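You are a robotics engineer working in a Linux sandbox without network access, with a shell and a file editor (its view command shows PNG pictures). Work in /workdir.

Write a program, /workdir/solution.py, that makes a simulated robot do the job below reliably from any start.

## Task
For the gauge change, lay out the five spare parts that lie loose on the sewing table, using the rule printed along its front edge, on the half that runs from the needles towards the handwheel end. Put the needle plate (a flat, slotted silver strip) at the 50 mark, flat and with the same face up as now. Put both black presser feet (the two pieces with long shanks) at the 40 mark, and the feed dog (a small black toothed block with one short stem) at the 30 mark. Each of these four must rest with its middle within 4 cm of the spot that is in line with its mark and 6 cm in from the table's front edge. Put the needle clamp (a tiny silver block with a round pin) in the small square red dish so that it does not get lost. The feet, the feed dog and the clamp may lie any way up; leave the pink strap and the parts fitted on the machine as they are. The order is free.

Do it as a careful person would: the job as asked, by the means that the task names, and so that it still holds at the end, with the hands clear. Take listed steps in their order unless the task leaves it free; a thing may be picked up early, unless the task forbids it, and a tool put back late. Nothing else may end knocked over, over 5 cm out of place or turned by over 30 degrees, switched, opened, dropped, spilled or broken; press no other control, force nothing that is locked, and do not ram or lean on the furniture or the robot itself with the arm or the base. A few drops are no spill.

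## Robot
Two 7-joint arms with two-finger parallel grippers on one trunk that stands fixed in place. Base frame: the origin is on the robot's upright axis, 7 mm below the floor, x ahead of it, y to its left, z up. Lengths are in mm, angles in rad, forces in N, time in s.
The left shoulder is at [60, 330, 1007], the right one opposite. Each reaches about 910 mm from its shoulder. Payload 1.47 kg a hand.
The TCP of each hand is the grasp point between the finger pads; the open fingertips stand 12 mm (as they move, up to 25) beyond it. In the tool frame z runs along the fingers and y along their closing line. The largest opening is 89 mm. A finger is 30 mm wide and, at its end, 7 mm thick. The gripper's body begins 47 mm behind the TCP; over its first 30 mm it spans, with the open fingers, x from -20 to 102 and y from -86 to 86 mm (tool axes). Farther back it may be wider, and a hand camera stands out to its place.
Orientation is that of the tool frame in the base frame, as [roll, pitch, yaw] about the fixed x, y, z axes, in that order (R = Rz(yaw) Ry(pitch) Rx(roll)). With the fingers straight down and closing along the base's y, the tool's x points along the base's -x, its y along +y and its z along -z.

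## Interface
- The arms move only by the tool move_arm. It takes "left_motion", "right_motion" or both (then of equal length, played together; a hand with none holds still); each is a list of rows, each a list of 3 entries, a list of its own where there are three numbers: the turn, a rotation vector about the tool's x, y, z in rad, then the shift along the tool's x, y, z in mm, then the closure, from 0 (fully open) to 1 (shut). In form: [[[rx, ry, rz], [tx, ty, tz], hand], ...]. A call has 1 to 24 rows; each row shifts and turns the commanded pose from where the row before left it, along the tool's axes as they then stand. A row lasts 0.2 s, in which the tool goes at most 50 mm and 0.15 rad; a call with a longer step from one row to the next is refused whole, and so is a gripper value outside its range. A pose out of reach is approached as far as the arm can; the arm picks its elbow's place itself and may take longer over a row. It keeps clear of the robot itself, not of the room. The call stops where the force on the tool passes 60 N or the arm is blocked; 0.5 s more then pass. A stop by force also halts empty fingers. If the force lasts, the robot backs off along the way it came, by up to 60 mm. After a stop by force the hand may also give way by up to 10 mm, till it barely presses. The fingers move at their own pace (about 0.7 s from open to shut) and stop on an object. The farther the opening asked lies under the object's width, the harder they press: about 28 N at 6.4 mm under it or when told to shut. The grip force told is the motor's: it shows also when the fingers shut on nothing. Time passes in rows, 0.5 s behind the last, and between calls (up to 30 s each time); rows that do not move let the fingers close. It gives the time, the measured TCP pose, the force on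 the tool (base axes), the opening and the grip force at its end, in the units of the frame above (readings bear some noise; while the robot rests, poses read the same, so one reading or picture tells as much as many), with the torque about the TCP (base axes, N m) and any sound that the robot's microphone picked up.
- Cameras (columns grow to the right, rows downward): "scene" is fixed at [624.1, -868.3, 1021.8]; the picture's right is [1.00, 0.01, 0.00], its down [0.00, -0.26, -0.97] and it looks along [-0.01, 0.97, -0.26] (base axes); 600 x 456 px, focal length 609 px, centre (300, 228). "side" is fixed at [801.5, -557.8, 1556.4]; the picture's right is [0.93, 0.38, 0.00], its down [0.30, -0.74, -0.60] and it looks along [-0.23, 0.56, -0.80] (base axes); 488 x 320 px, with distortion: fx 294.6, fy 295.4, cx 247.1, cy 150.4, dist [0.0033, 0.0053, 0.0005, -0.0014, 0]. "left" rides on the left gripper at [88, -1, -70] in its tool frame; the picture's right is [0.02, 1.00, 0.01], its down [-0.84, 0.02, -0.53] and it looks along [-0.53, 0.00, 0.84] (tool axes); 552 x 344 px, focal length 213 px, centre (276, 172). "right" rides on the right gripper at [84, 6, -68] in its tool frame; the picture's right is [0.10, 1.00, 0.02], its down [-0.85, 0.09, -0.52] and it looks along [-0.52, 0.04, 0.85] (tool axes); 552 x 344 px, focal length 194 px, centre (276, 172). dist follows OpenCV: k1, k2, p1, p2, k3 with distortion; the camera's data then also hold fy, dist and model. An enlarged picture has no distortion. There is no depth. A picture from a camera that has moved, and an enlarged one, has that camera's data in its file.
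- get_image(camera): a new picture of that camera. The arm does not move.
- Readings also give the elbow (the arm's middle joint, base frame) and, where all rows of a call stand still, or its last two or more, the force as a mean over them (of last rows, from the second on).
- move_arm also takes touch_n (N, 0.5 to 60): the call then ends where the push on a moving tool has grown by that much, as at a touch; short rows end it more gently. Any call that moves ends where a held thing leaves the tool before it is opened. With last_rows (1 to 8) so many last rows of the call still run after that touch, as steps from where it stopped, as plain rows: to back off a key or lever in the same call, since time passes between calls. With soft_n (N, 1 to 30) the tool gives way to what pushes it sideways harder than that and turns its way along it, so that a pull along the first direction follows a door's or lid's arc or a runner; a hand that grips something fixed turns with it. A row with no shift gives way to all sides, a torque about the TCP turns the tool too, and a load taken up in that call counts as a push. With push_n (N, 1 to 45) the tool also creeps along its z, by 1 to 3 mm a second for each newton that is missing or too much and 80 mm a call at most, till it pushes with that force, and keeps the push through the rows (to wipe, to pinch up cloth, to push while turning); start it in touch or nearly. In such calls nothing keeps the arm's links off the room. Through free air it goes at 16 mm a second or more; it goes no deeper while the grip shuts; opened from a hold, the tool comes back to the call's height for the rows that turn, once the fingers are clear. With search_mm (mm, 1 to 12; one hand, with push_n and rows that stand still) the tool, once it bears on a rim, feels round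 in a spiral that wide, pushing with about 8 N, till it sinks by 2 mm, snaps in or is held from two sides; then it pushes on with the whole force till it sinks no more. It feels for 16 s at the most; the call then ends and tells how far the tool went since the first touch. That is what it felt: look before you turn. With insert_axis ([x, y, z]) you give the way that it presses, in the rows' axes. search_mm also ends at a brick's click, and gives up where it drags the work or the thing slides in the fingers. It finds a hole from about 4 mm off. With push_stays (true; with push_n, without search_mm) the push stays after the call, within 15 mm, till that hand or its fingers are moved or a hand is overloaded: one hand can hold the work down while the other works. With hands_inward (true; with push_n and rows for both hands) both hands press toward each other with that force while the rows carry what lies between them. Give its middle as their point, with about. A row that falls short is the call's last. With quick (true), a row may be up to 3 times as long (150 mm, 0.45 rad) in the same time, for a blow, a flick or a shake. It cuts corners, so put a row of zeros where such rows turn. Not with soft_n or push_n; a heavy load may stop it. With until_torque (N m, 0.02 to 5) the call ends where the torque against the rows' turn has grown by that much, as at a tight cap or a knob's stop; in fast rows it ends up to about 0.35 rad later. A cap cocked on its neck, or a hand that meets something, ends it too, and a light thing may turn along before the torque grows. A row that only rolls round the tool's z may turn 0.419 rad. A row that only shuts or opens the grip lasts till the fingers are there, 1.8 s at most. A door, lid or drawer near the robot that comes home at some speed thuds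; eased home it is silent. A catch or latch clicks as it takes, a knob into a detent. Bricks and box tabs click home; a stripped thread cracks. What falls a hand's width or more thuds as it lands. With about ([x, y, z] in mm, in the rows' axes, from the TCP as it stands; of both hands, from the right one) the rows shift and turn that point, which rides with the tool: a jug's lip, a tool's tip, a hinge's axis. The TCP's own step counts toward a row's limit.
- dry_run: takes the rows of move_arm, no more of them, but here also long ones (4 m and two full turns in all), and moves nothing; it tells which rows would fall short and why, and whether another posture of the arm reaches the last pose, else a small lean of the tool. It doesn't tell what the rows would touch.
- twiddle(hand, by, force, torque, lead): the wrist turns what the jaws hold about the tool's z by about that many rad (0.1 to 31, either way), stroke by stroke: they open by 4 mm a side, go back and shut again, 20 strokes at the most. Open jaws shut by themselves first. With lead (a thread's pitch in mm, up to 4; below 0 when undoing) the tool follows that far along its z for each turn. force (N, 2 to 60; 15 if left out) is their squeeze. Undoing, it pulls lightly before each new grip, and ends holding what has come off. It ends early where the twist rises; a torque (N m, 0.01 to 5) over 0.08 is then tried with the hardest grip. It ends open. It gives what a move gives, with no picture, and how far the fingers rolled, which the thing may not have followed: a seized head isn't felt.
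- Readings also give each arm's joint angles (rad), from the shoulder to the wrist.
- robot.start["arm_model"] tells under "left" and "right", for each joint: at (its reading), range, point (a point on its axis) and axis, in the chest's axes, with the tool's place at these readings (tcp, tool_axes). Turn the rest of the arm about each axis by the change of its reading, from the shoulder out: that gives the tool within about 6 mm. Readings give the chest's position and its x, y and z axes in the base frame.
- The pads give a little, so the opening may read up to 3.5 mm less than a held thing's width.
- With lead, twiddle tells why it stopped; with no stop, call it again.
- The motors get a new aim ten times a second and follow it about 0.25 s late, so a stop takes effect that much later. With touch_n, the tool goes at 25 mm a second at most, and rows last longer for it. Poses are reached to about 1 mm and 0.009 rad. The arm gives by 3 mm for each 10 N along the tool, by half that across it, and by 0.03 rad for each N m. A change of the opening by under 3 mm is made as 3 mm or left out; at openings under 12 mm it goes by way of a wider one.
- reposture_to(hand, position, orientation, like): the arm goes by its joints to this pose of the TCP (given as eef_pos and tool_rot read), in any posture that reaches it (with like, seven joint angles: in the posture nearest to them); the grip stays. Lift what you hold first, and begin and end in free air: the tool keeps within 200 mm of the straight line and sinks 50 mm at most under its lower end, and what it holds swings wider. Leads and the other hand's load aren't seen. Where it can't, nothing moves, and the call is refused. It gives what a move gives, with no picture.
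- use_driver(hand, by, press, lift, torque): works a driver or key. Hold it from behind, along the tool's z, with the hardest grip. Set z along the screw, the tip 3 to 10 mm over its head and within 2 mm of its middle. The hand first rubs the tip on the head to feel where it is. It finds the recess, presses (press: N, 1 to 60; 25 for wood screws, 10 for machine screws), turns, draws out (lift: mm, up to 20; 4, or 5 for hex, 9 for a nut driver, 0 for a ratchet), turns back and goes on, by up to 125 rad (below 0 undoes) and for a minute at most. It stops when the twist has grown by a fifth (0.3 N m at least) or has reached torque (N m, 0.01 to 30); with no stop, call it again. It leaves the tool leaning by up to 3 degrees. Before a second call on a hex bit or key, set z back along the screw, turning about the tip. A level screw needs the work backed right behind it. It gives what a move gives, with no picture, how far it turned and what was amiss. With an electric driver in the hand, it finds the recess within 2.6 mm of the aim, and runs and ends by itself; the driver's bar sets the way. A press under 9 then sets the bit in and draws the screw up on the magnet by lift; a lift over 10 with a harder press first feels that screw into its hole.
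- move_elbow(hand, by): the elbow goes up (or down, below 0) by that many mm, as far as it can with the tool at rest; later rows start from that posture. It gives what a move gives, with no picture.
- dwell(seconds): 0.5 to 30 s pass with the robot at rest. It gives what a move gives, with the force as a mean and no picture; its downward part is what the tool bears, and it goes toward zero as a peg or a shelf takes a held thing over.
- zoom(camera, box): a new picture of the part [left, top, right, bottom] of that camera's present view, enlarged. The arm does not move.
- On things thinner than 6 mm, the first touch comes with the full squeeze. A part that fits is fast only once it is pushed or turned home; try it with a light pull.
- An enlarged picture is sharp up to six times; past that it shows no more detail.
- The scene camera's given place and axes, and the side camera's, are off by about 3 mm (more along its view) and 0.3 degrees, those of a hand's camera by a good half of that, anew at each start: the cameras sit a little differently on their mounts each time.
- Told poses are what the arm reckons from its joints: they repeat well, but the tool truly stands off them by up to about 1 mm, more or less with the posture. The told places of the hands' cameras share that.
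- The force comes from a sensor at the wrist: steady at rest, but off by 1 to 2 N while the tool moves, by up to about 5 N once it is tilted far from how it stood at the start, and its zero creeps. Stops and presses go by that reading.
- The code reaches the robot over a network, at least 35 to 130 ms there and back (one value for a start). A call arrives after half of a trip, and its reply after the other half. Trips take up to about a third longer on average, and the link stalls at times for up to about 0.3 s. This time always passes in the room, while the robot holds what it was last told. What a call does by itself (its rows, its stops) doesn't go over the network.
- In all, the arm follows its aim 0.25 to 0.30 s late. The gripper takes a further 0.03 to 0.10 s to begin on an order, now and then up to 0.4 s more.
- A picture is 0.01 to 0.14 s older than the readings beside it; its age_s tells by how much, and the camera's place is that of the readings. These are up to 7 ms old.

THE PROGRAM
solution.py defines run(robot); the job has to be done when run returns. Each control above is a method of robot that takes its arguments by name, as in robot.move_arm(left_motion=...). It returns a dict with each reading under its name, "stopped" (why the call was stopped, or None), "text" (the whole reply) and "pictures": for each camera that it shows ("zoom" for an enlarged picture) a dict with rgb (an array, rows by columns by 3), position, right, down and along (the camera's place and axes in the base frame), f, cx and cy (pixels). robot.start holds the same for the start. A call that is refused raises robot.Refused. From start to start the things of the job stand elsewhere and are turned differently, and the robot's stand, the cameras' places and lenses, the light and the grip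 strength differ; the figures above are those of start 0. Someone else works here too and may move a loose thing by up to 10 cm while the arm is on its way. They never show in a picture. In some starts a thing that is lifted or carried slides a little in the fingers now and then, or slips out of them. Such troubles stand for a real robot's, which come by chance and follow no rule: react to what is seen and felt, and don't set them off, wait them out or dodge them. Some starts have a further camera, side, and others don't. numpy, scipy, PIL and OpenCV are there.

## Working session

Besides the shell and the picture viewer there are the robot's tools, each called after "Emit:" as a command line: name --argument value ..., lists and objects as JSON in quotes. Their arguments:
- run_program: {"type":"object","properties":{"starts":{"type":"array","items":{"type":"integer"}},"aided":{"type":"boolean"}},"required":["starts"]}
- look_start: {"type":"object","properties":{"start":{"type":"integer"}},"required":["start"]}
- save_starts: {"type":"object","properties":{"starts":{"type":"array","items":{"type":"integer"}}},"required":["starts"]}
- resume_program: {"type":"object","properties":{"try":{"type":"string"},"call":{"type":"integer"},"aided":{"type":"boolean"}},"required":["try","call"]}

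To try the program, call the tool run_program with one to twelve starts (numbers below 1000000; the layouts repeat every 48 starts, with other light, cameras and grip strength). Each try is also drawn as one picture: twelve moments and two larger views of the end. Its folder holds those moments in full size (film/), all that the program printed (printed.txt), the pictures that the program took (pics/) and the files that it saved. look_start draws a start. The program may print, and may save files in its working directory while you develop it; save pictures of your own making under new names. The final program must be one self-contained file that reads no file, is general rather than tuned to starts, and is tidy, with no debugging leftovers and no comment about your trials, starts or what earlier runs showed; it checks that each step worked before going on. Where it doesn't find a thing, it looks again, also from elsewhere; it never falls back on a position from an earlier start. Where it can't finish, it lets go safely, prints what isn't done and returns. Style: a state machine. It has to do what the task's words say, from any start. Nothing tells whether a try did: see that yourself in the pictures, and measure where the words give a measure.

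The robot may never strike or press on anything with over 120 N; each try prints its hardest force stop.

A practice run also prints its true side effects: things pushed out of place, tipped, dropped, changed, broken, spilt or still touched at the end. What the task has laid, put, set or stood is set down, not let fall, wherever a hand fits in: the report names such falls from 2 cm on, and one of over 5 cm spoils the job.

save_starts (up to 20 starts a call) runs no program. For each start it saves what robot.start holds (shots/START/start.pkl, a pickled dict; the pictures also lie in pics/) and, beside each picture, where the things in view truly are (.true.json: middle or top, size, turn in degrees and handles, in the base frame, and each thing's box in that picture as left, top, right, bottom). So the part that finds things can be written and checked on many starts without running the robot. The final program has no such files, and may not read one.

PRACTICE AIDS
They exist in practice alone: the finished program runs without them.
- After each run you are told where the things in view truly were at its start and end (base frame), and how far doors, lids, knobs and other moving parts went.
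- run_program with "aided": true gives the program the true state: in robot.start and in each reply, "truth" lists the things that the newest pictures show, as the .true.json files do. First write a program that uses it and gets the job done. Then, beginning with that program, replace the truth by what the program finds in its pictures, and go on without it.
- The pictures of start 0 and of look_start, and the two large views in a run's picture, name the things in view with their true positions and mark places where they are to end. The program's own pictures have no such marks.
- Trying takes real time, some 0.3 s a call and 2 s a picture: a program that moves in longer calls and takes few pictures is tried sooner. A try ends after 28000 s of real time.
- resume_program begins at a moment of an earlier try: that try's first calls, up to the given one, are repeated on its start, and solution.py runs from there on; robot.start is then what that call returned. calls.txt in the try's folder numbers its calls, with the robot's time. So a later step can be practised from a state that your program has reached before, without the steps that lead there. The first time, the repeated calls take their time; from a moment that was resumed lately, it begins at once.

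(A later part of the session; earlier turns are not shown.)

```bash
cd /workdir && cat src/20_motion.py && cat src/30_vision.py
```

```text
import contextlib
from collections import namedtuple

Pose = namedtuple("Pose", "tcp lean yaw")
FINGERS_DOWN = np.diag([-1.0, 1.0, -1.0])
MAX_GAP, NARROW_GAP, GRIP_STEP, RIDE_UP = 88.8, 12.0, 3.2, 3.0
TCP_TO_WRIST, WRIST_OFFSET, ARM_LENGTH = 247.0, 76.0, 649.0
MAX_SPIN = np.radians(170)
MACHINE = np.array([
    [[-42, 78, 95], [35, 200, 240]],      # head with tension knobs
    [[35, 94, 112], [100, 200, 240]],     # key box
    [[-55, 120, 0], [50, 235, 240]],      # needles, fitted feet and lifter
    [[50, 112, 115], [270, 200, 270]],    # arm
    [[262, 100, 0], [405, 205, 240]],     # pillar
    [[268, 77, 26], [318, 105, 76]],      # stitch length dial
    [[318, 80, 55], [420, 160, 82]],      # reverse lever
    [[405, 83, 92], [450, 217, 228]],     # handwheel
    [[405, 120, 0], [460, 260, 92]],      # belt and its guard
    [[505, 120, 0], [680, 300, 110]],     # motor control
], float)


def attitude(lean, yaw):
    """Tool axes for fingers that lean by a level vector (rad) out of the vertical, turned by yaw."""
    turn = Rotation.from_rotvec([lean[1], -lean[0], 0.0]) * Rotation.from_rotvec(yaw * UP)
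    return turn.as_matrix() @ FINGERS_DOWN


def wrap(angle):
    return (angle + np.pi) % (2 * np.pi) - np.pi


def heading(angle):
    return np.array([np.cos(angle), np.sin(angle)])


def tip_depth(gap):
    """How far the fingertips stand beyond the TCP; they swing on 55 mm links."""
    return np.sqrt(55.0 ** 2 - (gap / 2 - 8.9) ** 2) - 29.7


def hand_boxes(gap):
    """The hand as boxes (low and high corner) in the tool frame; the camera sees the first five."""
    half, tip = gap / 2, tip_depth(gap)
    return np.array([
        [[-16, half, -45], [16, half + 15, tip]],
        [[-16, -half - 15, -45], [16, -half, tip]],
        [[-18, 0, -85], [18, half + 43, tip - 48]],
        [[-18, -half - 43, -85], [18, 0, tip - 48]],
        [[-36, -48, -140], [36, 48, -50]],
        [[-58, -18, -115], [-30, 18, -72]],
        [[62, -24, -102], [110, 24, -52]],
        [[-52, -52, -300], [52, 52, -130]],
    ], float)


def box_points(boxes, count):
    steps = np.linspace(0, 1, count)
    lattice = np.stack(np.meshgrid(steps, steps, steps), -1).reshape(-1, 3)
    return boxes[:, :1] + lattice * (boxes[:, 1:] - boxes[:, :1])


def box_distance(boxes, points):
    points = points.reshape(-1, 1, 3)
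    outside = np.maximum(np.maximum(boxes[:, 0] - points, points - boxes[:, 1]), 0)
    return np.sqrt(np.einsum("ijk,ijk->ij", outside, outside).min())


def clearance(table, pose, gap):
    """Distance between the hand and the sewing machine."""
    axes, hand, machine = attitude(pose.lean, pose.yaw), hand_boxes(gap), MACHINE * table.scale
    return min(box_distance(machine, table.from_base(pose.tcp + box_points(hand, 4) @ axes.T)),
               box_distance(hand, (table.to_base(box_points(machine, 2)) - pose.tcp) @ axes))


def between(start, end, step):
    """Poses from after the start up to the end, each one row from the last."""
    turn = abs(end.yaw - start.yaw) + np.linalg.norm(end.lean - start.lean)
    count = int(max(np.linalg.norm(end.tcp - start.tcp) / step, turn / 0.14)) + 1
    return [Pose(*(a + (b - a) * i / count for a, b in zip(start, end))) for i in range(1, count + 1)]


def shifted(pose, shift):
    return pose._replace(tcp=pose.tcp + shift)


class Hand:
    """One arm with its gripper and camera."""

    def __init__(self, robot, name):
        self.robot, self.name, self.reply = robot, name, robot.start
        self.opening = MAX_GAP
        model = robot.start["arm_model"][name]
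        self.shoulder = np.add(robot.start["chest position"], model["point"][0])
        picture = robot.start["pictures"][name]
        self.lens = {key: picture[key] for key in ("f", "cx", "cy")}
        self.size = np.array(picture["rgb"].shape[1::-1])
        self.mount = {key: picture[key] @ self.axes for key in ("right", "down", "along")}
        self.eye = (picture["position"] - self.tcp) @ self.axes
        self.eye_error = np.zeros(3)

    def read(self, key):
        return np.array(self.reply[f"{self.name}_{key}"], float)

    @property
    def tcp(self):
        return self.read("eef_pos")

    @property
    def axes(self):
        return Rotation.from_euler("xyz", self.read("tool_rot")).as_matrix()

    @property
    def gap(self):
        return float(self.read("finger_gap"))

    @property
    def holds(self):
        return self.gap > 1.5 and self.read("finger_force") > 1.5

    @property
    def pose(self):
        """The measured pose; its yaw counts whole turns the way the last joint stands."""
        along = self.axes[:, 2]
        lean = along[:2] / np.sinc(np.arccos(np.clip(-along[2], -1, 1)) / np.pi)
        level = attitude(lean, 0.0).T @ self.axes
        yaw = -np.arctan2(level[1, 0], level[0, 0])
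        spin = self.read("joint angles")[6] * (1 if self.name == "left" else -1)
        expected = self.bearing(self.tcp - TCP_TO_WRIST * along) + np.pi + spin
        return Pose(self.tcp, lean, expected + wrap(yaw - expected))

    def bearing(self, point):
        return np.arctan2(point[1] - self.shoulder[1], point[0] - self.shoulder[0])

    def reachable(self, tcp, lean, yaw, slack=False):
        """The pose with its yaw inside the last joint's range, or None if the arm can't take it."""
        along = attitude(lean, yaw)[:, 2]
        wrist = tcp - TCP_TO_WRIST * along
        arm = wrist - self.shoulder
        stretch = np.hypot(arm @ along, np.linalg.norm(np.cross(arm, along)) - WRIST_OFFSET)
        middle = self.bearing(wrist) + np.pi
        spin = wrap(yaw - middle)
        if 200 < stretch < ARM_LENGTH - (6 if slack else 14) and abs(spin) < MAX_SPIN + 0.05 * slack:
            return Pose(tcp, np.asarray(lean, float), middle + spin)
        return None

    def send(self, rows, **options):
        closure = float(np.clip(1 - self.opening / MAX_GAP, 0, 1))
        rows = [[turn.tolist(), shift.tolist(), closure] for turn, shift in rows]
        for first in range(0, len(rows), 24):
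            self.reply = self.robot.move_arm(**{f"{self.name}_motion": rows[first:first + 24]}, **options)
            if self.reply["stopped"]:
                return False
        return True

    def move(self, waypoints, step=40.0, **options):
        """Goes through the poses in straight lines; False if the arm was stopped on the way."""
        poses = [self.pose]
        for waypoint in waypoints:
            poses += between(poses[-1], waypoint, step)
        poses += poses[-1:] * 2
        axes = [attitude(pose.lean, pose.yaw) for pose in poses]
        return self.send([(Rotation.from_matrix(a.T @ b).as_rotvec(), a.T @ (q.tcp - p.tcp))
                          for p, q, a, b in zip(poses, poses[1:], axes, axes[1:])], **options)

    def unwind(self):
        """Brings the arm into its untwisted, elbow-up posture, which has room to both sides."""
        joints = self.read("joint angles")
        if abs(joints[2]) > 0.5:
            with contextlib.suppress(self.robot.Refused):
                self.reply = self.robot.reposture_to(
                    hand=self.name, position=self.tcp.tolist(), orientation=self.read("tool_rot").tolist(),
                    like=[-0.4, -0.2, 0.0, joints[3], 0.0, 1.0, 0.0])

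    def raise_elbow(self):
        """The reach is reckoned for a raised elbow; a rolled forearm shows that it has sunk to one side."""
        if abs(self.read("joint angles")[4]) > 0.5:
            with contextlib.suppress(self.robot.Refused):
                self.reply = self.robot.move_elbow(hand=self.name, by=200)

    def set_opening(self, opening):
        self.opening = float(np.clip(opening, 0, MAX_GAP))
        return self.send([(np.zeros(3), np.zeros(3))] * 2)

    def squeeze(self, width, firm):
        """Closes in small steps till the fingers hold something; shutting them at once would flip a thin part.

        It gives up when a finger climbs onto the part, where it could get wedged.
        """
        highest, opening = self.tcp[2] + RIDE_UP, width - 2.2
        while self.read("finger_force") < 7 and self.opening > 0:
            self.set_opening(opening if opening > NARROW_GAP else 0)
            opening -= GRIP_STEP
            if self.tcp[2] > highest:
                return False
        if firm and self.opening > 0:
            self.set_opening(0)
        return self.holds

    def camera(self):
        """The hand camera's data as the hand now stands."""
        return dict(self.lens, position=self.tcp + self.axes @ self.eye,
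                    **{key: self.axes @ axis for key, axis in self.mount.items()})

    def photograph(self, points):
        """An enlarged picture of the part of the view that holds the base-frame points."""
        pixels = project(self.camera(), points)
        low, high = np.clip(pixels.min(0), 0, self.size), np.clip(pixels.max(0), 0, self.size)
        half = self.size * max(((high - low) / self.size).max(), 1 / 6) / 2
        centre = np.clip((low + high) / 2, half, self.size - half)
        box = np.rint(np.concatenate([centre - half, centre + half])).astype(int).tolist()
        picture = dict(self.robot.zoom(camera=self.name, box=box)["pictures"]["zoom"])
        picture["position"] = picture["position"] + self.axes @ self.eye_error
        picture["hidden"] = np.zeros(picture["rgb"].shape[:2], np.uint8)
        for part in box_points(hand_boxes(self.gap)[:5], 2):
            corners = np.clip(project(picture, self.tcp + part @ self.axes.T), -2e4, 2e4)
            cv2.fillConvexPoly(picture["hidden"], cv2.convexHull(corners.astype(np.int32)), 1)
        return picture
from scipy import optimize

PIXEL = 0.5
VIEW_HEIGHT = 4.0
TAGS, TAG_V = range(100, 700, 100), -21.0
BED = np.array([[-112.0, 55.0], [410.0, 235.0]])
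BED_HEIGHT, STRAP_HEIGHT, DISH_FLOOR, DISH_RIM = 4.0, 5.0, 4.0, 11.0
PLATE, OUTER, INNER, DOG, CLAMP, DISH = ("needle plate", "outer presser foot", "inner presser foot",
                                         "feed dog", "needle clamp", "red dish")
HEIGHTS = {PLATE: 3.0, OUTER: 30.0, INNER: 23.0, DOG: 12.0, CLAMP: 7.0, DISH: DISH_RIM}
BLACK_SIZES = {OUTER: ((55, 0), (110, 40)), INNER: ((30, 0), (38, 17)), DOG: ((40, 23), (47, 40))}
NO_MATCH = 16.0
Thing = namedtuple("Thing", "middle angle points score")


def turned(points, angle):
    c, s = np.cos(angle), np.sin(angle)
    return np.asarray(points, float) @ np.array([[c, s], [-s, c]])


def rectangle(x0, x1, y0, y1):
    return np.array([[x0, y0], [x1, y0], [x1, y1], [x0, y1]], float)


PLATE_SHAPE = [rectangle(-32.5, 32.5, -10.5, 10.5), rectangle(-17, 17, 1.2, 5.7), rectangle(-17, 17, -5.7, -1.2)]
PIN_HOLE = (29.8, 7.0)
CLAMP_SHAPE = [np.array([(-11.3, -8.2), (-2.6, -8.2), (-2.6, -1.9), (11.3, -1.9),
                         (11.3, 1.9), (-2.6, 1.9), (-2.6, 8.2), (-11.3, 8.2)])]
OUTLINES = {PLATE: (PLATE_SHAPE, 3.0, 0.01, np.radians(np.arange(0, 180, 3))),
            CLAMP: (CLAMP_SHAPE, 4.5, 0.02, np.radians(np.arange(0, 360, 6)))}


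def along_sides(polygons):
    """Points about a millimetre apart on the polygons' sides, and whether their side runs along x."""
    points, lengthwise = [], []
    for polygon in polygons:
        for start, side in zip(polygon, np.roll(polygon, -1, axis=0) - polygon):
            count = int(np.linalg.norm(side)) + 1
            points += [start + side * (i + 0.5) / count for i in range(count)]
            lengthwise += [abs(side[0]) > abs(side[1])] * count
    return np.array(points), np.array(lengthwise)


def disc(diameter):
    size = int(diameter / PIXEL) | 1
    return cv2.getStructuringElement(cv2.MORPH_ELLIPSE, (size, size))


def morph(mask, operation, diameter):
    border = int(diameter / PIXEL / 2) + 1
    result = cv2.morphologyEx(np.pad(mask.astype(np.uint8), border), operation, disc(diameter))
    return result[border:-border, border:-border] > 0


def blobs(mask, least_area):
    count, labels, stats, _ = cv2.connectedComponentsWithStats(mask.astype(np.uint8))
    return [labels == i for i in range(1, count) if stats[i, cv2.CC_STAT_AREA] * PIXEL ** 2 >= least_area]


class TopView:
    """A picture redrawn as a map of the table: columns along u, rows along v."""

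    def __init__(self, table, picture, centre, half):
        self.table, self.picture, self.scale = table, picture, table.scale
        self.eye = table.from_base(picture["position"])
        self.corner = np.subtract(centre, half)
        grid = level_grid(*(low + np.arange(0, 2 * h, PIXEL) for low, h in zip(self.corner, half)), VIEW_HEIGHT)
        self.uv = grid[..., :2]
        fineness = PIXEL * picture["f"] / np.linalg.norm(self.eye - [*centre, 0])
        rgb = cv2.GaussianBlur(picture["rgb"].astype(np.float32), (0, 0), 0.4 * fineness)
        colour, inside = sample(picture, rgb, table.to_base(grid))
        self.seen = inside & (sample(picture, picture["hidden"], table.to_base(grid))[0] == 0)
        self.colour = colour / white_of(colour[self.seen] if self.seen.any() else colour)
        self.grey = self.colour.mean(-1)
        u, v = np.moveaxis(self.uv / self.scale, -1, 0)
        machine = (v > 105) & (u > -60) | (v > 74) & (u > 255) & (u < 470)
        self.top = (v > EDGE_V + 4) & ~machine
        self.bed = ((self.uv > BED[0] * self.scale) & (self.uv < BED[1] * self.scale)).all(-1)
        self.pink, self.red = warm_masks(self.colour)
        self.silvery = self.seen & (self.colour[..., 1] > 0.78 * self.colour[..., 0]) & (self.grey > 0.28)

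    def at_height(self, uv, height):
        """Where points of the map really are if they lie at that height."""
        return self.eye[:2] + (uv - self.eye[:2]) * (self.eye[2] - height) / (self.eye[2] - VIEW_HEIGHT)

    def lookup(self, image, uv):
        return ndimage.map_coordinates(image, ((uv - self.corner) / PIXEL).T[::-1], order=1, output=float)

    def shows(self, uv):
        return bool((self.lookup(self.seen, uv) > 0.5).all())

    def whole(self, blob):
        grown = morph(blob, cv2.MORPH_DILATE, 3)
        return self.seen[grown].all() and grown[1:-1, 1:-1].sum() == grown.sum()

    def covered(self, things, margin):
        mask = np.zeros(self.seen.shape, np.uint8)
        for thing in things:
            cv2.fillConvexPoly(mask, cv2.convexHull(((thing.points - self.corner) / PIXEL).astype(np.int32)), 1)
        return morph(mask, cv2.MORPH_DILATE, 2 * margin)


def find_tags(view):
    """The rule's number tags in view, as {nominal distance from the needles: place on the map}."""
    fine, half = 8, np.array([16, 23])
    canvas = np.ones((2 * half[::-1] + 1) * fine, np.float32)
    ink = [[(0, -23), (6, -19), (6, -11.3), (-6, -11.3), (-6, -19)], rectangle(-1, 1, -30.5, -23.5),
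           rectangle(-5.3, -4.7, -30.5, -23.5), rectangle(4.7, 5.3, -30.5, -23.5)]
    digits = rectangle(-4, 4, -18.5, -13)
    for shape, shade in [(shape, 0.0) for shape in ink] + [(digits, 0.4)]:
        pixels = (np.subtract(shape, (0, TAG_V)) * view.scale / PIXEL + half + 0.5) * fine
        cv2.fillConvexPoly(canvas, pixels.astype(np.int32), shade)
    template = cv2.resize(canvas, None, fx=1 / fine, fy=1 / fine, interpolation=cv2.INTER_AREA)
    likeness = cv2.matchTemplate(cv2.GaussianBlur(view.grey, (0, 0), 1.3), cv2.GaussianBlur(template, (0, 0), 1.5),
                                 cv2.TM_CCOEFF_NORMED)
    likeness = np.pad(likeness, half[::-1, None]) * morph(view.seen, cv2.MORPH_ERODE, 22)
    tags = {}
    for mark in TAGS:
        near = likeness * (np.abs(view.uv - np.multiply((mark, TAG_V), view.scale)) < (35, 20)).all(-1)
        if near.max() > 0.75:
            weight = np.maximum(near - 0.9 * near.max(), 0)
            tags[mark] = np.tensordot(weight, view.uv, 2) / weight.sum()
    return tags


def find_strap(view):
    """Mask of the strap: its pink band with the dark cloth on both sides."""
    pink = morph(view.pink & (np.abs(view.uv[..., 0] + 20) < 70), cv2.MORPH_OPEN, 4)
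    beside = cv2.dilate(pink.astype(np.uint8), np.ones((9, int(64 * view.scale / PIXEL)), np.uint8)) > 0
    cloth = morph(morph(pink | beside & (view.grey < 0.4), cv2.MORPH_CLOSE, 3), cv2.MORPH_OPEN, 6)
    return ndimage.binary_propagation(pink, mask=cloth)


def find_black(view, strap):
    """Mask of black things, without the bed's long joint and its polished covers, which mirror the room."""
    bare = cv2.morphologyEx(cv2.blur(view.grey, (9, 1)), cv2.MORPH_CLOSE, np.ones((1, int(90 / PIXEL) | 1), np.uint8))
    covers = view.bed & (view.uv[..., 0] < 44 * view.scale)
    black = (view.grey < 0.52 * np.minimum(bare, 1.05)) & view.top & view.seen & ~covers
    black &= np.roll(black, 1, axis=0) | np.roll(black, -1, axis=0)
    return black & ~morph(strap | morph(view.red, cv2.MORPH_OPEN, 3), cv2.MORPH_DILATE, 4)


def split_known(view, blob, known):
    """Parts a blob in two where it shows a known part, unmoved, with something else against it."""
    for thing in known:
        inside = view.covered([thing], 2)
        rest = blobs(morph(blob & ~inside, cv2.MORPH_OPEN, 6), 220)
        if rest and view.lookup(blob, thing.points).mean() > 0.85:
            return [blob & inside, *rest]
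    return [blob]


def outline_points(views, masks):
    """A part's points from both views, at the height where the two overlap best."""
    options = [np.vstack([view.at_height(view.uv[mask][::4], height) for view, mask in zip(views, masks)])
               for height in range(4, 24, 3)]
    return min(options, key=lambda points: np.ptp(points[:, 0]) / np.ptp(points[:, 1]))


def find_black_parts(views, blacks, known, last_seen):
    """The feet and the feed dog, told apart by their length and breadth and by where they lay before."""
    view, scale, black = views[0], views[0].scale, np.any(blacks, axis=0)
    deep = np.any([(other.grey < 0.36) & other.seen for other in views], axis=0)
    known = [known[name] for name in BLACK_SIZES if name in known]
    things, costs = [], []
    for blob in sum((split_known(view, blob, known) for blob in blobs(morph(black, cv2.MORPH_CLOSE, 4), 150)), []):
        body = morph(blob, cv2.MORPH_OPEN, 3)
        if not any(other.whole(body) for other in views) or (body & deep).sum() * PIXEL ** 2 < 50:
            continue
        solid = np.mean([other.at_height(view.uv[body], 10) for other in views], axis=0)
        axis = np.linalg.eigh(np.cov(solid.T))[1][:, 1]
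        reach = (solid - solid.mean(0)) @ axis
        if (reach ** 3).sum() < 0:
            axis, reach = -axis, -reach
        middle = solid.mean(0) + axis * (reach.max() + reach.min()) / 2
        breadth = 2 * PIXEL * ndimage.distance_transform_edt(ndimage.binary_fill_holes(body)).max()
        size = np.array([np.ptp(reach), breadth]) / scale
        log('black', middle, size, (body & black).sum() * (PIXEL / scale) ** 2, (body & deep).sum() * PIXEL ** 2)
        area = (body & black).sum() * PIXEL ** 2
        if size[0] < 110 and size[1] > 8 and area > 220 * scale ** 2:
            points = outline_points(views, [blob & mask for mask in blacks])
            things.append(Thing(middle, np.arctan2(axis[1], axis[0]), points, area))
            costs.append([np.linalg.norm(size - np.clip(size, *limits))
                          + 3 * (np.linalg.norm(middle - last_seen.get(name, middle)) > 20)
                          for name, limits in BLACK_SIZES.items()])
    costs = np.minimum(np.reshape(costs, (-1, len(BLACK_SIZES))), NO_MATCH)
    return {list(BLACK_SIZES)[column]: things[row] for row, column in zip(*optimize.linear_sum_assignment(costs))
            if costs[row, column] < NO_MATCH}


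def match_outline(view, name, allowed, ignored, angles=None):
    """The best fit of a flat shape to the edges in view, whichever side of them is the brighter.

    The lengthwise and the crosswise sides must both find support, so a lone line scores nothing.
    """
    shape, height, contrast, every_angle = OUTLINES[name]
    dy, dx = np.gradient(np.log(cv2.GaussianBlur(view.grey, (0, 0), 0.7) + 0.15))
    slope = (dx + 1j * dy) * morph(view.seen & ~ignored, cv2.MORPH_ERODE, 3)
    edges = ndimage.gaussian_filter(slope ** 2, 0.8) / (ndimage.gaussian_filter(abs(slope) ** 2, 0.8) + contrast ** 2)
    edges = [edges.real.astype(np.float32), edges.imag.astype(np.float32)]
    size = view.scale * (view.eye[2] - VIEW_HEIGHT) / (view.eye[2] - height)
    points, lengthwise = along_sides([polygon * size for polygon in shape])
    groups = [(points[lengthwise], -1.0), (points[~lengthwise], 1.0)]
    radius = int(np.linalg.norm(points, axis=1).max() / PIXEL) + 2

    def misfit(pose):
        supports = [sign * heading(2 * pose[2]) @ [view.lookup(edge, pose[:2] + turned(group, pose[2])).mean()
                                                   for edge in edges] for group, sign in groups]
        return -np.sqrt(np.maximum(supports, 0).prod())

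    guesses = []
    for angle in every_angle if angles is None else angles:
        aligned = cv2.addWeighted(edges[0], np.cos(2 * angle), edges[1], np.sin(2 * angle), 0)
        score = allowed
        for group, sign in groups:
            columns, rows = (np.rint(turned(group, angle) / PIXEL).astype(int) + radius).T
            kernel = np.zeros((2 * radius + 1,) * 2, np.float32)
            np.add.at(kernel, (rows, columns), sign / len(group))
            score = score * np.maximum(cv2.filter2D(aligned, -1, kernel, borderType=cv2.BORDER_CONSTANT), 0)
        guesses.append((score.max(), *view.uv.reshape(-1, 2)[score.argmax()], angle))
    spread = np.vstack([np.zeros(3), np.diag([0.5, 0.5, 0.03])])
    fits = [optimize.minimize(misfit, guess[1:], method="Nelder-Mead",
                              options=dict(initial_simplex=guess[1:] + spread, xatol=0.005, fatol=0.001))
            for guess in sorted(guesses)[-4:]]
    best = min(fits, key=lambda fit: fit.fun)
    return Thing(view.at_height(best.x[:2], height), best.x[2],
                 view.at_height(best.x[:2] + turned(points, best.x[2]), height), -best.fun)


def find_silver(views, name, trust, ignored):
    """The plate or the clamp: the better of its two fits, or their mean where they agree."""
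    fits = [match_outline(view, name, trust ** 2, mask) for view, mask in zip(views, ignored)]
    fits = [fit._replace(score=fit.score * views[0].lookup(trust, fit.middle[None])[0]) for fit in fits]
    other, best = sorted(fits, key=lambda fit: fit.score)
    log('scores', name[7:], best.score, best.middle, other.score, other.middle)
    shift = (other.middle - best.middle) / 2
    if np.linalg.norm(shift) < 2 and other.score > 0.7 * best.score:
        return best._replace(middle=best.middle + shift, points=best.points + shift)
    return best


def face_of(views, plate):
    """Which face of the plate is up, as 1 or -1, told by the corner that has the pin hole."""
    corners = rectangle(-1, 1, -1, 1)
    holes = plate.middle + turned(corners * PIN_HOLE * views[0].scale, plate.angle)
    dots = sum(cv2.morphologyEx(np.log(cv2.blur(view.grey, (3, 3)) + 0.1), cv2.MORPH_BLACKHAT, disc(4))
               for view in views)
    return corners[views[0].lookup(cv2.dilate(dots, disc(1.5)), holes).argmax()].prod()


def find_clamp(views, ground, ignored):
    """On the coloured ground of strap and dish the clamp is a grey patch; elsewhere only its outline shows."""
    view = views[0]
    metal = blobs(morph(ground & view.top & views[0].silvery & views[1].silvery, cv2.MORPH_OPEN, 2), 30)
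    log('metal', [blob.sum() * PIXEL ** 2 for blob in metal])
    if metal:
        return find_silver(views, CLAMP, 1.0 * morph(max(metal, key=np.sum), cv2.MORPH_DILATE, 14), ignored)
    clamp = find_silver(views, CLAMP, (view.top & ~ground) * np.where(view.bed, 0.8, 1.0),
                        [mask | ground for mask in ignored])
    return clamp if clamp.score > 0.43 else None


def find_things(views, known, last_seen):
    """The things of the job in two views of the same patch, and the strap's points."""
    view = views[0]
    straps = [find_strap(other) for other in views]
    blacks = [find_black(other, strap) for other, strap in zip(views, straps)]
    found = find_black_parts(views, blacks, known, last_seen)
    ignored = [ndimage.binary_propagation(morph(black & (other.grey < 0.3), cv2.MORPH_OPEN, 4), mask=black)
               | view.covered(found.values(), 1) for other, black in zip(views, blacks)]
    strap = morph(np.any(straps, axis=0), cv2.MORPH_CLOSE, 24)
    plate = find_silver(views, PLATE, 1.0 * morph(view.top, cv2.MORPH_DILATE, 14), ignored)
    if plate.score > 0.52:
        found[PLATE] = plate
        ignored = [mask | view.covered([plate], 1) for mask in ignored]
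    dish = find_dish(views[0]) or find_dish(views[1])
    ground = morph(strap | view.covered([dish] if dish else [], 0), cv2.MORPH_ERODE, 5)
    for name, thing in ((DISH, dish), (CLAMP, find_clamp(views, ground, ignored))):
        if thing and any(other.shows(thing.points) for other in views):
            found[name] = thing
    return found, view.uv[strap & view.top]


def find_dish(view, known=None):
    """The red dish, from a fit of an open square box to the outline of the red area."""
    red = morph(view.red & view.seen, cv2.MORPH_OPEN, 3)
    directions = heading(np.arange(24) * np.pi / 12)
    square = rectangle(-1, 1, -1, 1)
    for blob in sorted(blobs(morph(red, cv2.MORPH_CLOSE, 6), 1500), key=np.sum, reverse=True):
        uv = view.uv[blob]
        extent = (uv @ directions).max(0)
        free = view.lookup(morph(view.seen, cv2.MORPH_ERODE, 7), uv[(uv @ directions).argmax(0)]) > 0.5

        def misfit(x):
            outline = []
            for height, half in ((0, x[3] - 1.5), (x[4], x[3])):
                spread = (view.eye[2] - VIEW_HEIGHT) / (view.eye[2] - height)
                corners = view.eye[:2] + (x[:2] + turned(square * (half - 8), x[2]) - view.eye[:2]) * spread
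                outline.append((corners @ directions).max(0) + 8 * spread)
            excess = np.max(outline, axis=0) - extent
            size = 3 * (x[3] - known.score) if known else 0.2 * (x[3] - 38)
            return np.append(np.where(free, excess, np.minimum(excess, 0)), (size, 0.5 * (x[4] - DISH_RIM)))

        fit = min((optimize.least_squares(misfit, [*uv.mean(0), angle, 38, DISH_RIM], loss="soft_l1")
                   for angle in (0, 0.5, 1)), key=lambda result: result.cost)
        log('dish',fit.x,fit.cost,free.sum())
        if 28 < fit.x[3] < 52 and fit.cost < (300 if known else 50):
            points = along_sides([fit.x[:2] + turned(square * fit.x[3], fit.x[2])])[0]
            return Thing(fit.x[:2], fit.x[2], points, fit.x[3])
    return None


def still_there(view, name, thing):
    """Whether a slanting view shows the thing where it was last seen from above."""
    if name in OUTLINES:
        near = np.linalg.norm(view.uv - thing.middle, axis=-1) < 4
        fit = match_outline(view, name, near, ~view.seen, thing.angle + np.array([-0.05, 0.0, 0.05]))
        log('still', name, fit.score, fit.middle - thing.middle, np.degrees(fit.angle - thing.angle))
        return fit.score > (0.45 if name == PLATE else 0.25)
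    spreads = (view.eye[2] - VIEW_HEIGHT) / (view.eye[2] - np.array([2.0, 15.0]))
    outline = np.vstack([view.eye[:2] + (thing.points - view.eye[:2]) * spread for spread in spreads])
    dark = view.covered([thing._replace(points=outline)], 0) & (view.grey < 0.55)
    share = dark.sum() * PIXEL ** 2 / thing.score
    log('still', name, share)
    return share > 0.45


def gone(views, found, name, thing):
    """Whether the views show a thing's place, and show it bare or taken by what was found there."""
    if not all(view.shows(thing.middle + 1.3 * (thing.points - thing.middle)) for view in views):
        return False
    taken = any(np.linalg.norm(other.middle - thing.middle) < 15 for other in found.values())
    return taken or name not in BLACK_SIZES or not still_there(views[0], name, thing)
```

```bash
cd /workdir && cat dev/exp_faults.py dev/wrap.py dev/build.sh dev/final.py; ls runs | tail -20; grep -n "plan\|STATE set_down\|found" runs/020_start62/printed.txt | head -90
```

```text
_carry, _make_plan = Job.carry, Job.make_plan
_done = set()
def carry(self):
    if self.part not in _done and self.part != PLATE:
        _done.add(self.part)
        hand, route = self.hand, self.plan.route
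        level = self.level() * UP
        rng = np.random.default_rng(int(self.table.origin[0] * 1000) + len(_done))
        if self.part == CLAMP:
            us = np.array([on_table(self.table, p, np.array([0, 0, 25.0]))[0] for p in route]); k = int(np.abs(us - rng.uniform(-50, 10)).argmin())
        else:
            k = int(len(route) * rng.uniform(0.3, 0.9))
        hand.move([shifted(hand.pose, 7 * UP), shifted(route[0], level)], step=3)
        hand.move([shifted(p, level) for p in route[1:k + 1]], step=20)
        hand.set_opening(hand.gap + 8); hand.set_opening(hand.opening)
        log('NOTE dropped')
        return self.recover
    return _carry(self)
def make_plan(self):
    if self.part == CLAMP and CLAMP in _done and DISH not in _done and DISH in self.things:
        _done.add(DISH); d = self.things[DISH]; s = np.array([-55.0, 35.0 if d.middle[1] < 80 else -50.0])
        self.things[DISH] = d._replace(middle=d.middle + s, points=d.points + s); log('NOTE dish faked')
    return _make_plan(self)
Job.carry, Job.make_plan = carry, make_plan

# ---- development wrapper ----
import pickle as _pk, time as _tm, traceback as _tb
_LOG = []
def log(*a):
    with np.printoptions(precision=1, suppress=True, linewidth=200):
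        _LOG.append(' '.join(('%.2f' % x) if isinstance(x, (float,np.floating)) else str(x) for x in a))
_REC = []; _JOINTS = []
class _Spy:
    def __init__(self, robot):
        self._r = robot; self.start = robot.start; self.Refused = robot.Refused; self.n = 0
        self.truth = {t['name']: t for t in robot.start.get('truth', [])}
    def __getattr__(self, name):
        f = getattr(self._r, name)
        def g(**kw):
            try: r = f(**kw)
            except self.Refused as e:
                log('REFUSED', name, e); raise
            self.n += 1
            if name == 'reposture_to': log('reposture', kw['hand'], np.array(kw['like']), np.array(r[kw['hand'] + '_joint angles']), r['stopped'])
            if name == 'move_elbow': log('elbow', kw['hand'], np.array(_JOINTS[-1][3]), np.array(r[kw['hand'] + '_joint angles']), r[kw['hand'] + '_elbow'], r['stopped'], r['clock'])
            if name == 'move_arm':
                h = 'left' if 'left_motion' in kw else 'right'
                _JOINTS.append((h, r[h + '_eef_pos'], r[h + '_tool_rot'], r[h + '_joint angles']))
            for t in r.get('truth', None) or []:
                o = self.truth.get(t['name']); k = 'centre' if 'centre' in t else 'top'
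                if o and k in o and ('three' in t['name'] or 'dish' in t['name'] or 'strap' in t['name']) and 'sole' not in t['name'] and 'needle screw' not in t['name'] and np.linalg.norm(np.subtract(o[k], t[k])) > 3:
                    log('     TRUE', t['name'][-18:], _uv(self, o[k]), '->', _uv(self, t[k]), 'yaw', t.get('yaw'), 'tilt', t.get('tilt'))
                if t['name'] != 'screw dish' or k == 'top': self.truth[t['name']] = t
            if name == 'move_arm':
                h = 'left' if 'left_motion' in kw else 'right'
                extra = [l for l in r['text'].split('\n') if not l.startswith(('left_', 'right_', 'clock', 'chest')) and 'joints allow' not in l]
                log('   #%d %.0fs' % (self.n, r['clock']), h[0], len(kw[h + '_motion']), {k: v for k, v in kw.items() if 'motion' not in k} or '', r[h + '_eef_pos'], 'F', r[h + '_wrist_force'], 'g', r[h + '_finger_gap'], r[h + '_finger_force'], 'j7', np.array(r[h + '_joint angles'])[[0,1,2,6]], 'el', int(r[h+'_elbow'][2]), ' '.join(extra)[:130])
            return r
        return g
_run = run
def run(robot):
    t0 = _tm.process_time()
    try:
        spy = _Spy(robot)
        _run(spy)
        if spy.truth:
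            out = []; ok = True
            for n, m in (('needle plate', 50), ('outer presser foot', 40), ('inner presser foot', 40), ('feed dog', 30), ('needle clamp', 0)):
                t, g = spy.truth.get('three eighths ' + n), spy.truth.get('%d cm mark of the table rule' % m if m else 'screw dish')
                d = np.linalg.norm(np.subtract(t['centre'], g.get('top', g.get('centre')))[:2]) if t and g else 999
                out.append('%s %.0f' % (n.split()[-1 if 'foot' not in n else 0], d)); ok &= d < (33 if m else 25) and (m != 50 or t['tilt'] < 5)
            log('RESULT', 'OK' if ok else 'BAD', *out, 'calls', spy.n)
    except Exception:
        log(_tb.format_exc()); raise
    finally:
        log('cpu', _tm.process_time() - t0)
        open('log.txt', 'w').write('\n'.join(_LOG) + '\n')
        _pk.dump(_JOINTS, open('joints.pkl', 'wb'))
        _pk.dump(_REC, open('rec.pkl', 'wb'))
def record(job, picture, centre, half):
    import sys as _s
    tag = _s._getframe(2).f_code.co_name
    t = job.table; _TAB[:] = [t]
    log('  pic', len(_REC), tag, job.hand.name, np.array(centre, float), half, 'eye', t.from_base(picture['position']))
    _REC.append(dict(tag=tag, pic=picture, uv=np.array(centre, float), half=half, table=(t.origin, t.yaw, t.scale), hand=job.hand.name, part=job.part,
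                     truth=dict(job.robot.truth), things={n: tuple(x) for n, x in job.things.items()}))
_TAB = []
def _uv(spy, p):
    return np.round(_TAB[-1].from_base(p)) if _TAB else p
cd /workdir; cat src/*.py dev/wrap.py > solution.py; python3 -c "import solution"
"""Builds the clean solution.py from src/."""
import ast, glob, re
HEAD = '''"""Lays out the five spare parts of a gauge change on a sewing table.

The hand cameras read the rule along the front edge to get the table's frame and then look down on the parts.
Each part is pinched with the fingertips on the table, carried low, set down by touch and looked at again.
`Job` is the state machine; what stands above it is geometry, arm control, vision and grip planning.
"""
import contextlib
import itertools
from collections import namedtuple

import cv2
import numpy as np
from scipy import ndimage, optimize, spatial
from scipy.spatial.transform import Rotation
'''
TITLES = ["Frames and pictures", "Arms", "Finding the things", "Planning a move", "The job"]
parts = []
for title, f in zip(TITLES, sorted(glob.glob('/workdir/src/*.py'))):
    lines = [l for l in open(f).read().split('\n')
             if not re.match(r'\s*(log|record)\(', l) and not re.match(r'(import|from) ', l)]
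    parts.append('# ' + ('---- ' + title + ' ').ljust(100, '-') + '\n\n' + '\n'.join(lines).strip() + '\n')
text = HEAD + '\n' + '\n\n'.join(parts)
ast.parse(text)
open('/workdir/solution.py', 'w').write(text)
print(len(text.split('\n')), 'lines; longest', max(map(len, text.split('\n'))))
016_start33
016_start34
016_start35
017_start29
018_start28
018_start29
018_start35
018_start70
018_start76
018_start77
018_start79
018_start83
019_start49
019_start55
019_start62
019_start68
020_start49
020_start51
020_start60
020_start62
```

```bash
cd /workdir && ls runs/020_start62; grep -n "^plan\|NOPLAN\|^found\|NOTE\|STATE inspect\|RESULT" runs/020_start62/log.txt | cut -c1-220 | head -100
```

```text
calls.txt
film
film.png
joints.pkl
log.txt
pics
printed.txt
rec.pkl
solution.py
37:found {}
47:found {'feed dog': [77.0, 14.0], 'outer pr': [142.0, 31.0], 'needle p': [183.0, -12.0], 'needle c': [42.0, 43.0]}
49:STATE inspect needle plate
57:found {'needle p': [182.0, -12.0]}
59:plan right cost 0.00 0.00 turn 90.00 yaw 354.61 354.61 lean [ 0. -0.] [0. 0.] w 19.88 27.88 to [473.4   0. ] lift 8.00
89:found {'needle p': [473.0, 2.0]}
91:STATE inspect outer presser foot
100:found {'outer pr': [142.0, 31.0]}
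102:plan right cost 1.12 1.12 turn 90.00 yaw 364.83 354.83 lean [15.9  1.3] [15.9 -1.4] w 37.25 49.25 to [396.7  -6. ] lift 26.22
125:NOTE dropped
130:STATE inspect outer presser foot
139:found {'outer pr': [366.0, 2.0]}
141:plan right cost 3.51 3.51 turn 96.00 yaw 193.51 243.51 lean [35.   8.4] [16.1 32.2] w 38.82 50.82 to [404.7   0. ] lift 28.76
176:found {}
185:found {'outer pr': [405.0, -5.0], 'needle p': [474.0, 1.0]}
187:STATE inspect outer presser foot
196:found {'outer pr': [405.0, -5.0], 'needle p': [474.0, 1.0]}
198:plan right cost 0.00 0.00 turn 90.00 yaw 252.40 302.40 lean [-0. -0.] [0. 0.] w 35.36 47.36 to [356.7 -12. ] lift 26.92
230:found {'needle p': [474.0, 1.0], 'needle c': [364.0, -5.0]}
239:found {'outer pr': [358.0, -13.0]}
241:STATE inspect outer presser foot
250:found {'outer pr': [358.0, -13.0]}
252:plan right cost 0.00 4.00 turn 90.00 yaw 308.41 248.41 lean [ 0. -0.] [0. 0.] w 36.39 48.39 to [404.7  -6. ] lift 26.78
283:found {}
292:found {'outer pr': [405.0, -8.0], 'needle p': [473.0, 1.0]}
294:STATE inspect outer presser foot
303:found {'outer pr': [405.0, -8.0], 'needle p': [473.0, 1.0]}
305:plan right cost 0.00 0.00 turn 90.00 yaw 259.57 289.57 lean [-0. -0.] [0. 0.] w 35.26 47.26 to [352.7 -12. ] lift 27.78
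336:found {'needle p': [474.0, 2.0]}
345:found {'outer pr': [356.0, -14.0]}
347:STATE inspect outer presser foot
356:found {'outer pr': [356.0, -14.0]}
358:plan right cost 0.56 0.56 turn 90.00 yaw 296.14 266.14 lean [-3.5  7.2] [0.5 8. ] w 35.32 47.32 to [404.7   6. ] lift 27.26
388:found {}
397:found {'outer pr': [404.0, 3.0], 'needle p': [474.0, 1.0]}
399:STATE inspect outer presser foot
408:found {'outer pr': [404.0, 4.0], 'needle p': [474.0, 2.0]}
410:plan right cost 0.76 0.76 turn 90.00 yaw 275.40 305.40 lean [ 0. -0.] [0. 0.] w 34.35 46.35 to [352.7 -12. ] lift 27.78
440:found {'needle p': [474.0, 1.0]}
449:found {'outer pr': [356.0, -13.0]}
451:STATE inspect outer presser foot
460:found {'outer pr': [357.0, -13.0]}
462:plan right cost 0.00 4.00 turn 90.00 yaw 309.46 319.46 lean [ 0. -0.] [0. 0.] w 36.79 48.79 to [404.7  -6. ] lift 27.38
493:found {}
502:found {'outer pr': [407.0, -6.0], 'needle p': [474.0, 2.0]}
504:STATE inspect outer presser foot
513:found {'outer pr': [406.0, -6.0], 'needle p': [474.0, 1.0]}
515:plan right cost 0.28 0.28 turn 90.00 yaw 326.91 296.91 lean [ 3.4 -2.2] [ 1.8 -3.6] w 36.88 48.88 to [356.7  -6. ] lift 27.84
547:found {'needle p': [474.0, 1.0], 'needle c': [365.0, 1.0]}
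556:found {'outer pr': [359.0, -6.0]}
558:STATE inspect inner presser foot
566:found {'needle p': [474.0, 1.0], 'needle c': [373.0, 5.0]}
575:found {'outer pr': [356.0, -7.0], 'needle p': [474.0, 1.0]}
584:found {'outer pr': [357.0, -7.0], 'needle p': [474.0, 1.0]}
594:found {'feed dog': [77.0, 14.0], 'inner pr': [142.0, 14.0], 'needle c': [42.0, 43.0]}
603:found {'inner pr': [142.0, 14.0]}
605:plan right cost 0.84 0.84 turn 90.00 yaw 376.49 296.49 lean [11.5  3.4] [  5.4 -10.7] w 16.69 28.69 to [404.7   0. ] lift 33.08
625:NOTE dropped
630:STATE inspect inner presser foot
640:found {'outer pr': [360.0, -6.0], 'inner pr': [308.0, -3.0]}
649:found {'inner pr': [307.0, -3.0], 'needle c': [366.0, 0.0]}
651:plan right cost 3.28 3.28 turn 108.00 yaw 42.81 92.81 lean [-2.9 -2.7] [ 0.2 -4. ] w 25.35 33.35 to [404.7   0. ] lift 32.53
684:found {'inner pr': [404.0, 1.0], 'needle p': [474.0, 1.0], 'needle c': [373.0, 5.0]}
686:STATE inspect feed dog
696:found {'feed dog': [75.0, 13.0], 'needle c': [42.0, 42.0]}
698:plan left cost 1.68 1.68 turn 90.00 yaw 16.21 6.21 lean [23.   6.7] [23.9  2.6] w 8.29 16.29 to [284.   0.] lift 8.00
716:NOTE dropped
721:STATE inspect feed dog
731:found {'feed dog': [169.0, 7.0]}
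740:found {'feed dog': [169.0, 7.0]}
742:plan left cost 0.84 0.84 turn 90.00 yaw 11.45 -18.55 lean [11.8  2.4] [11.4 -3.8] w 6.81 18.81 to [262. -12.] lift 8.00
772:found {'feed dog': [261.0, -11.0]}
774:STATE inspect needle clamp
783:found {'red dish': [-186.0, 159.0]}
792:found {'red dish': [-185.0, 160.0]}
800:found {'needle c': [42.0, 42.0]}
802:plan left cost 8.54 8.54 turn 65.00 yaw 46.97 46.97 lean [13.6 14.6] [13.6 14.6] w 17.32 21.32 to [-185.3  159.5] lift 19.00
821:NOTE dropped
826:STATE inspect needle clamp
836:found {'red dish': [-187.0, 159.0]}
844:found {'needle c': [-38.0, 16.0]}
846:NOTE dish faked
847:plan left cost 11.29 11.29 turn -10.00 yaw 337.94 357.94 lean [14.8 -6. ] [16.  -0.6] w 22.57 28.57 to [-242.4  109.3] lift 15.00
866:plan left cost 11.29 11.29 turn -30.00 yaw 357.94 337.94 lean [16.  -0.6] [14.8 -6. ] w 22.57 28.57 to [-188.   162.2] lift 15.00
892:found {'red dish': [-186.0, 159.0], 'needle c': [-188.0, 163.0]}
903:found {'red dish': [-185.0, 160.0], 'needle c': [-189.0, 163.0]}
915:found {'feed dog': [265.0, -11.0], 'outer pr': [357.0, -7.0], 'inner pr': [404.0, 1.0], 'needle p': [474.0, 1.0]}
919:RESULT OK plate 2 outer 33 inner 25 dog 26 clamp 4 calls 433
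```

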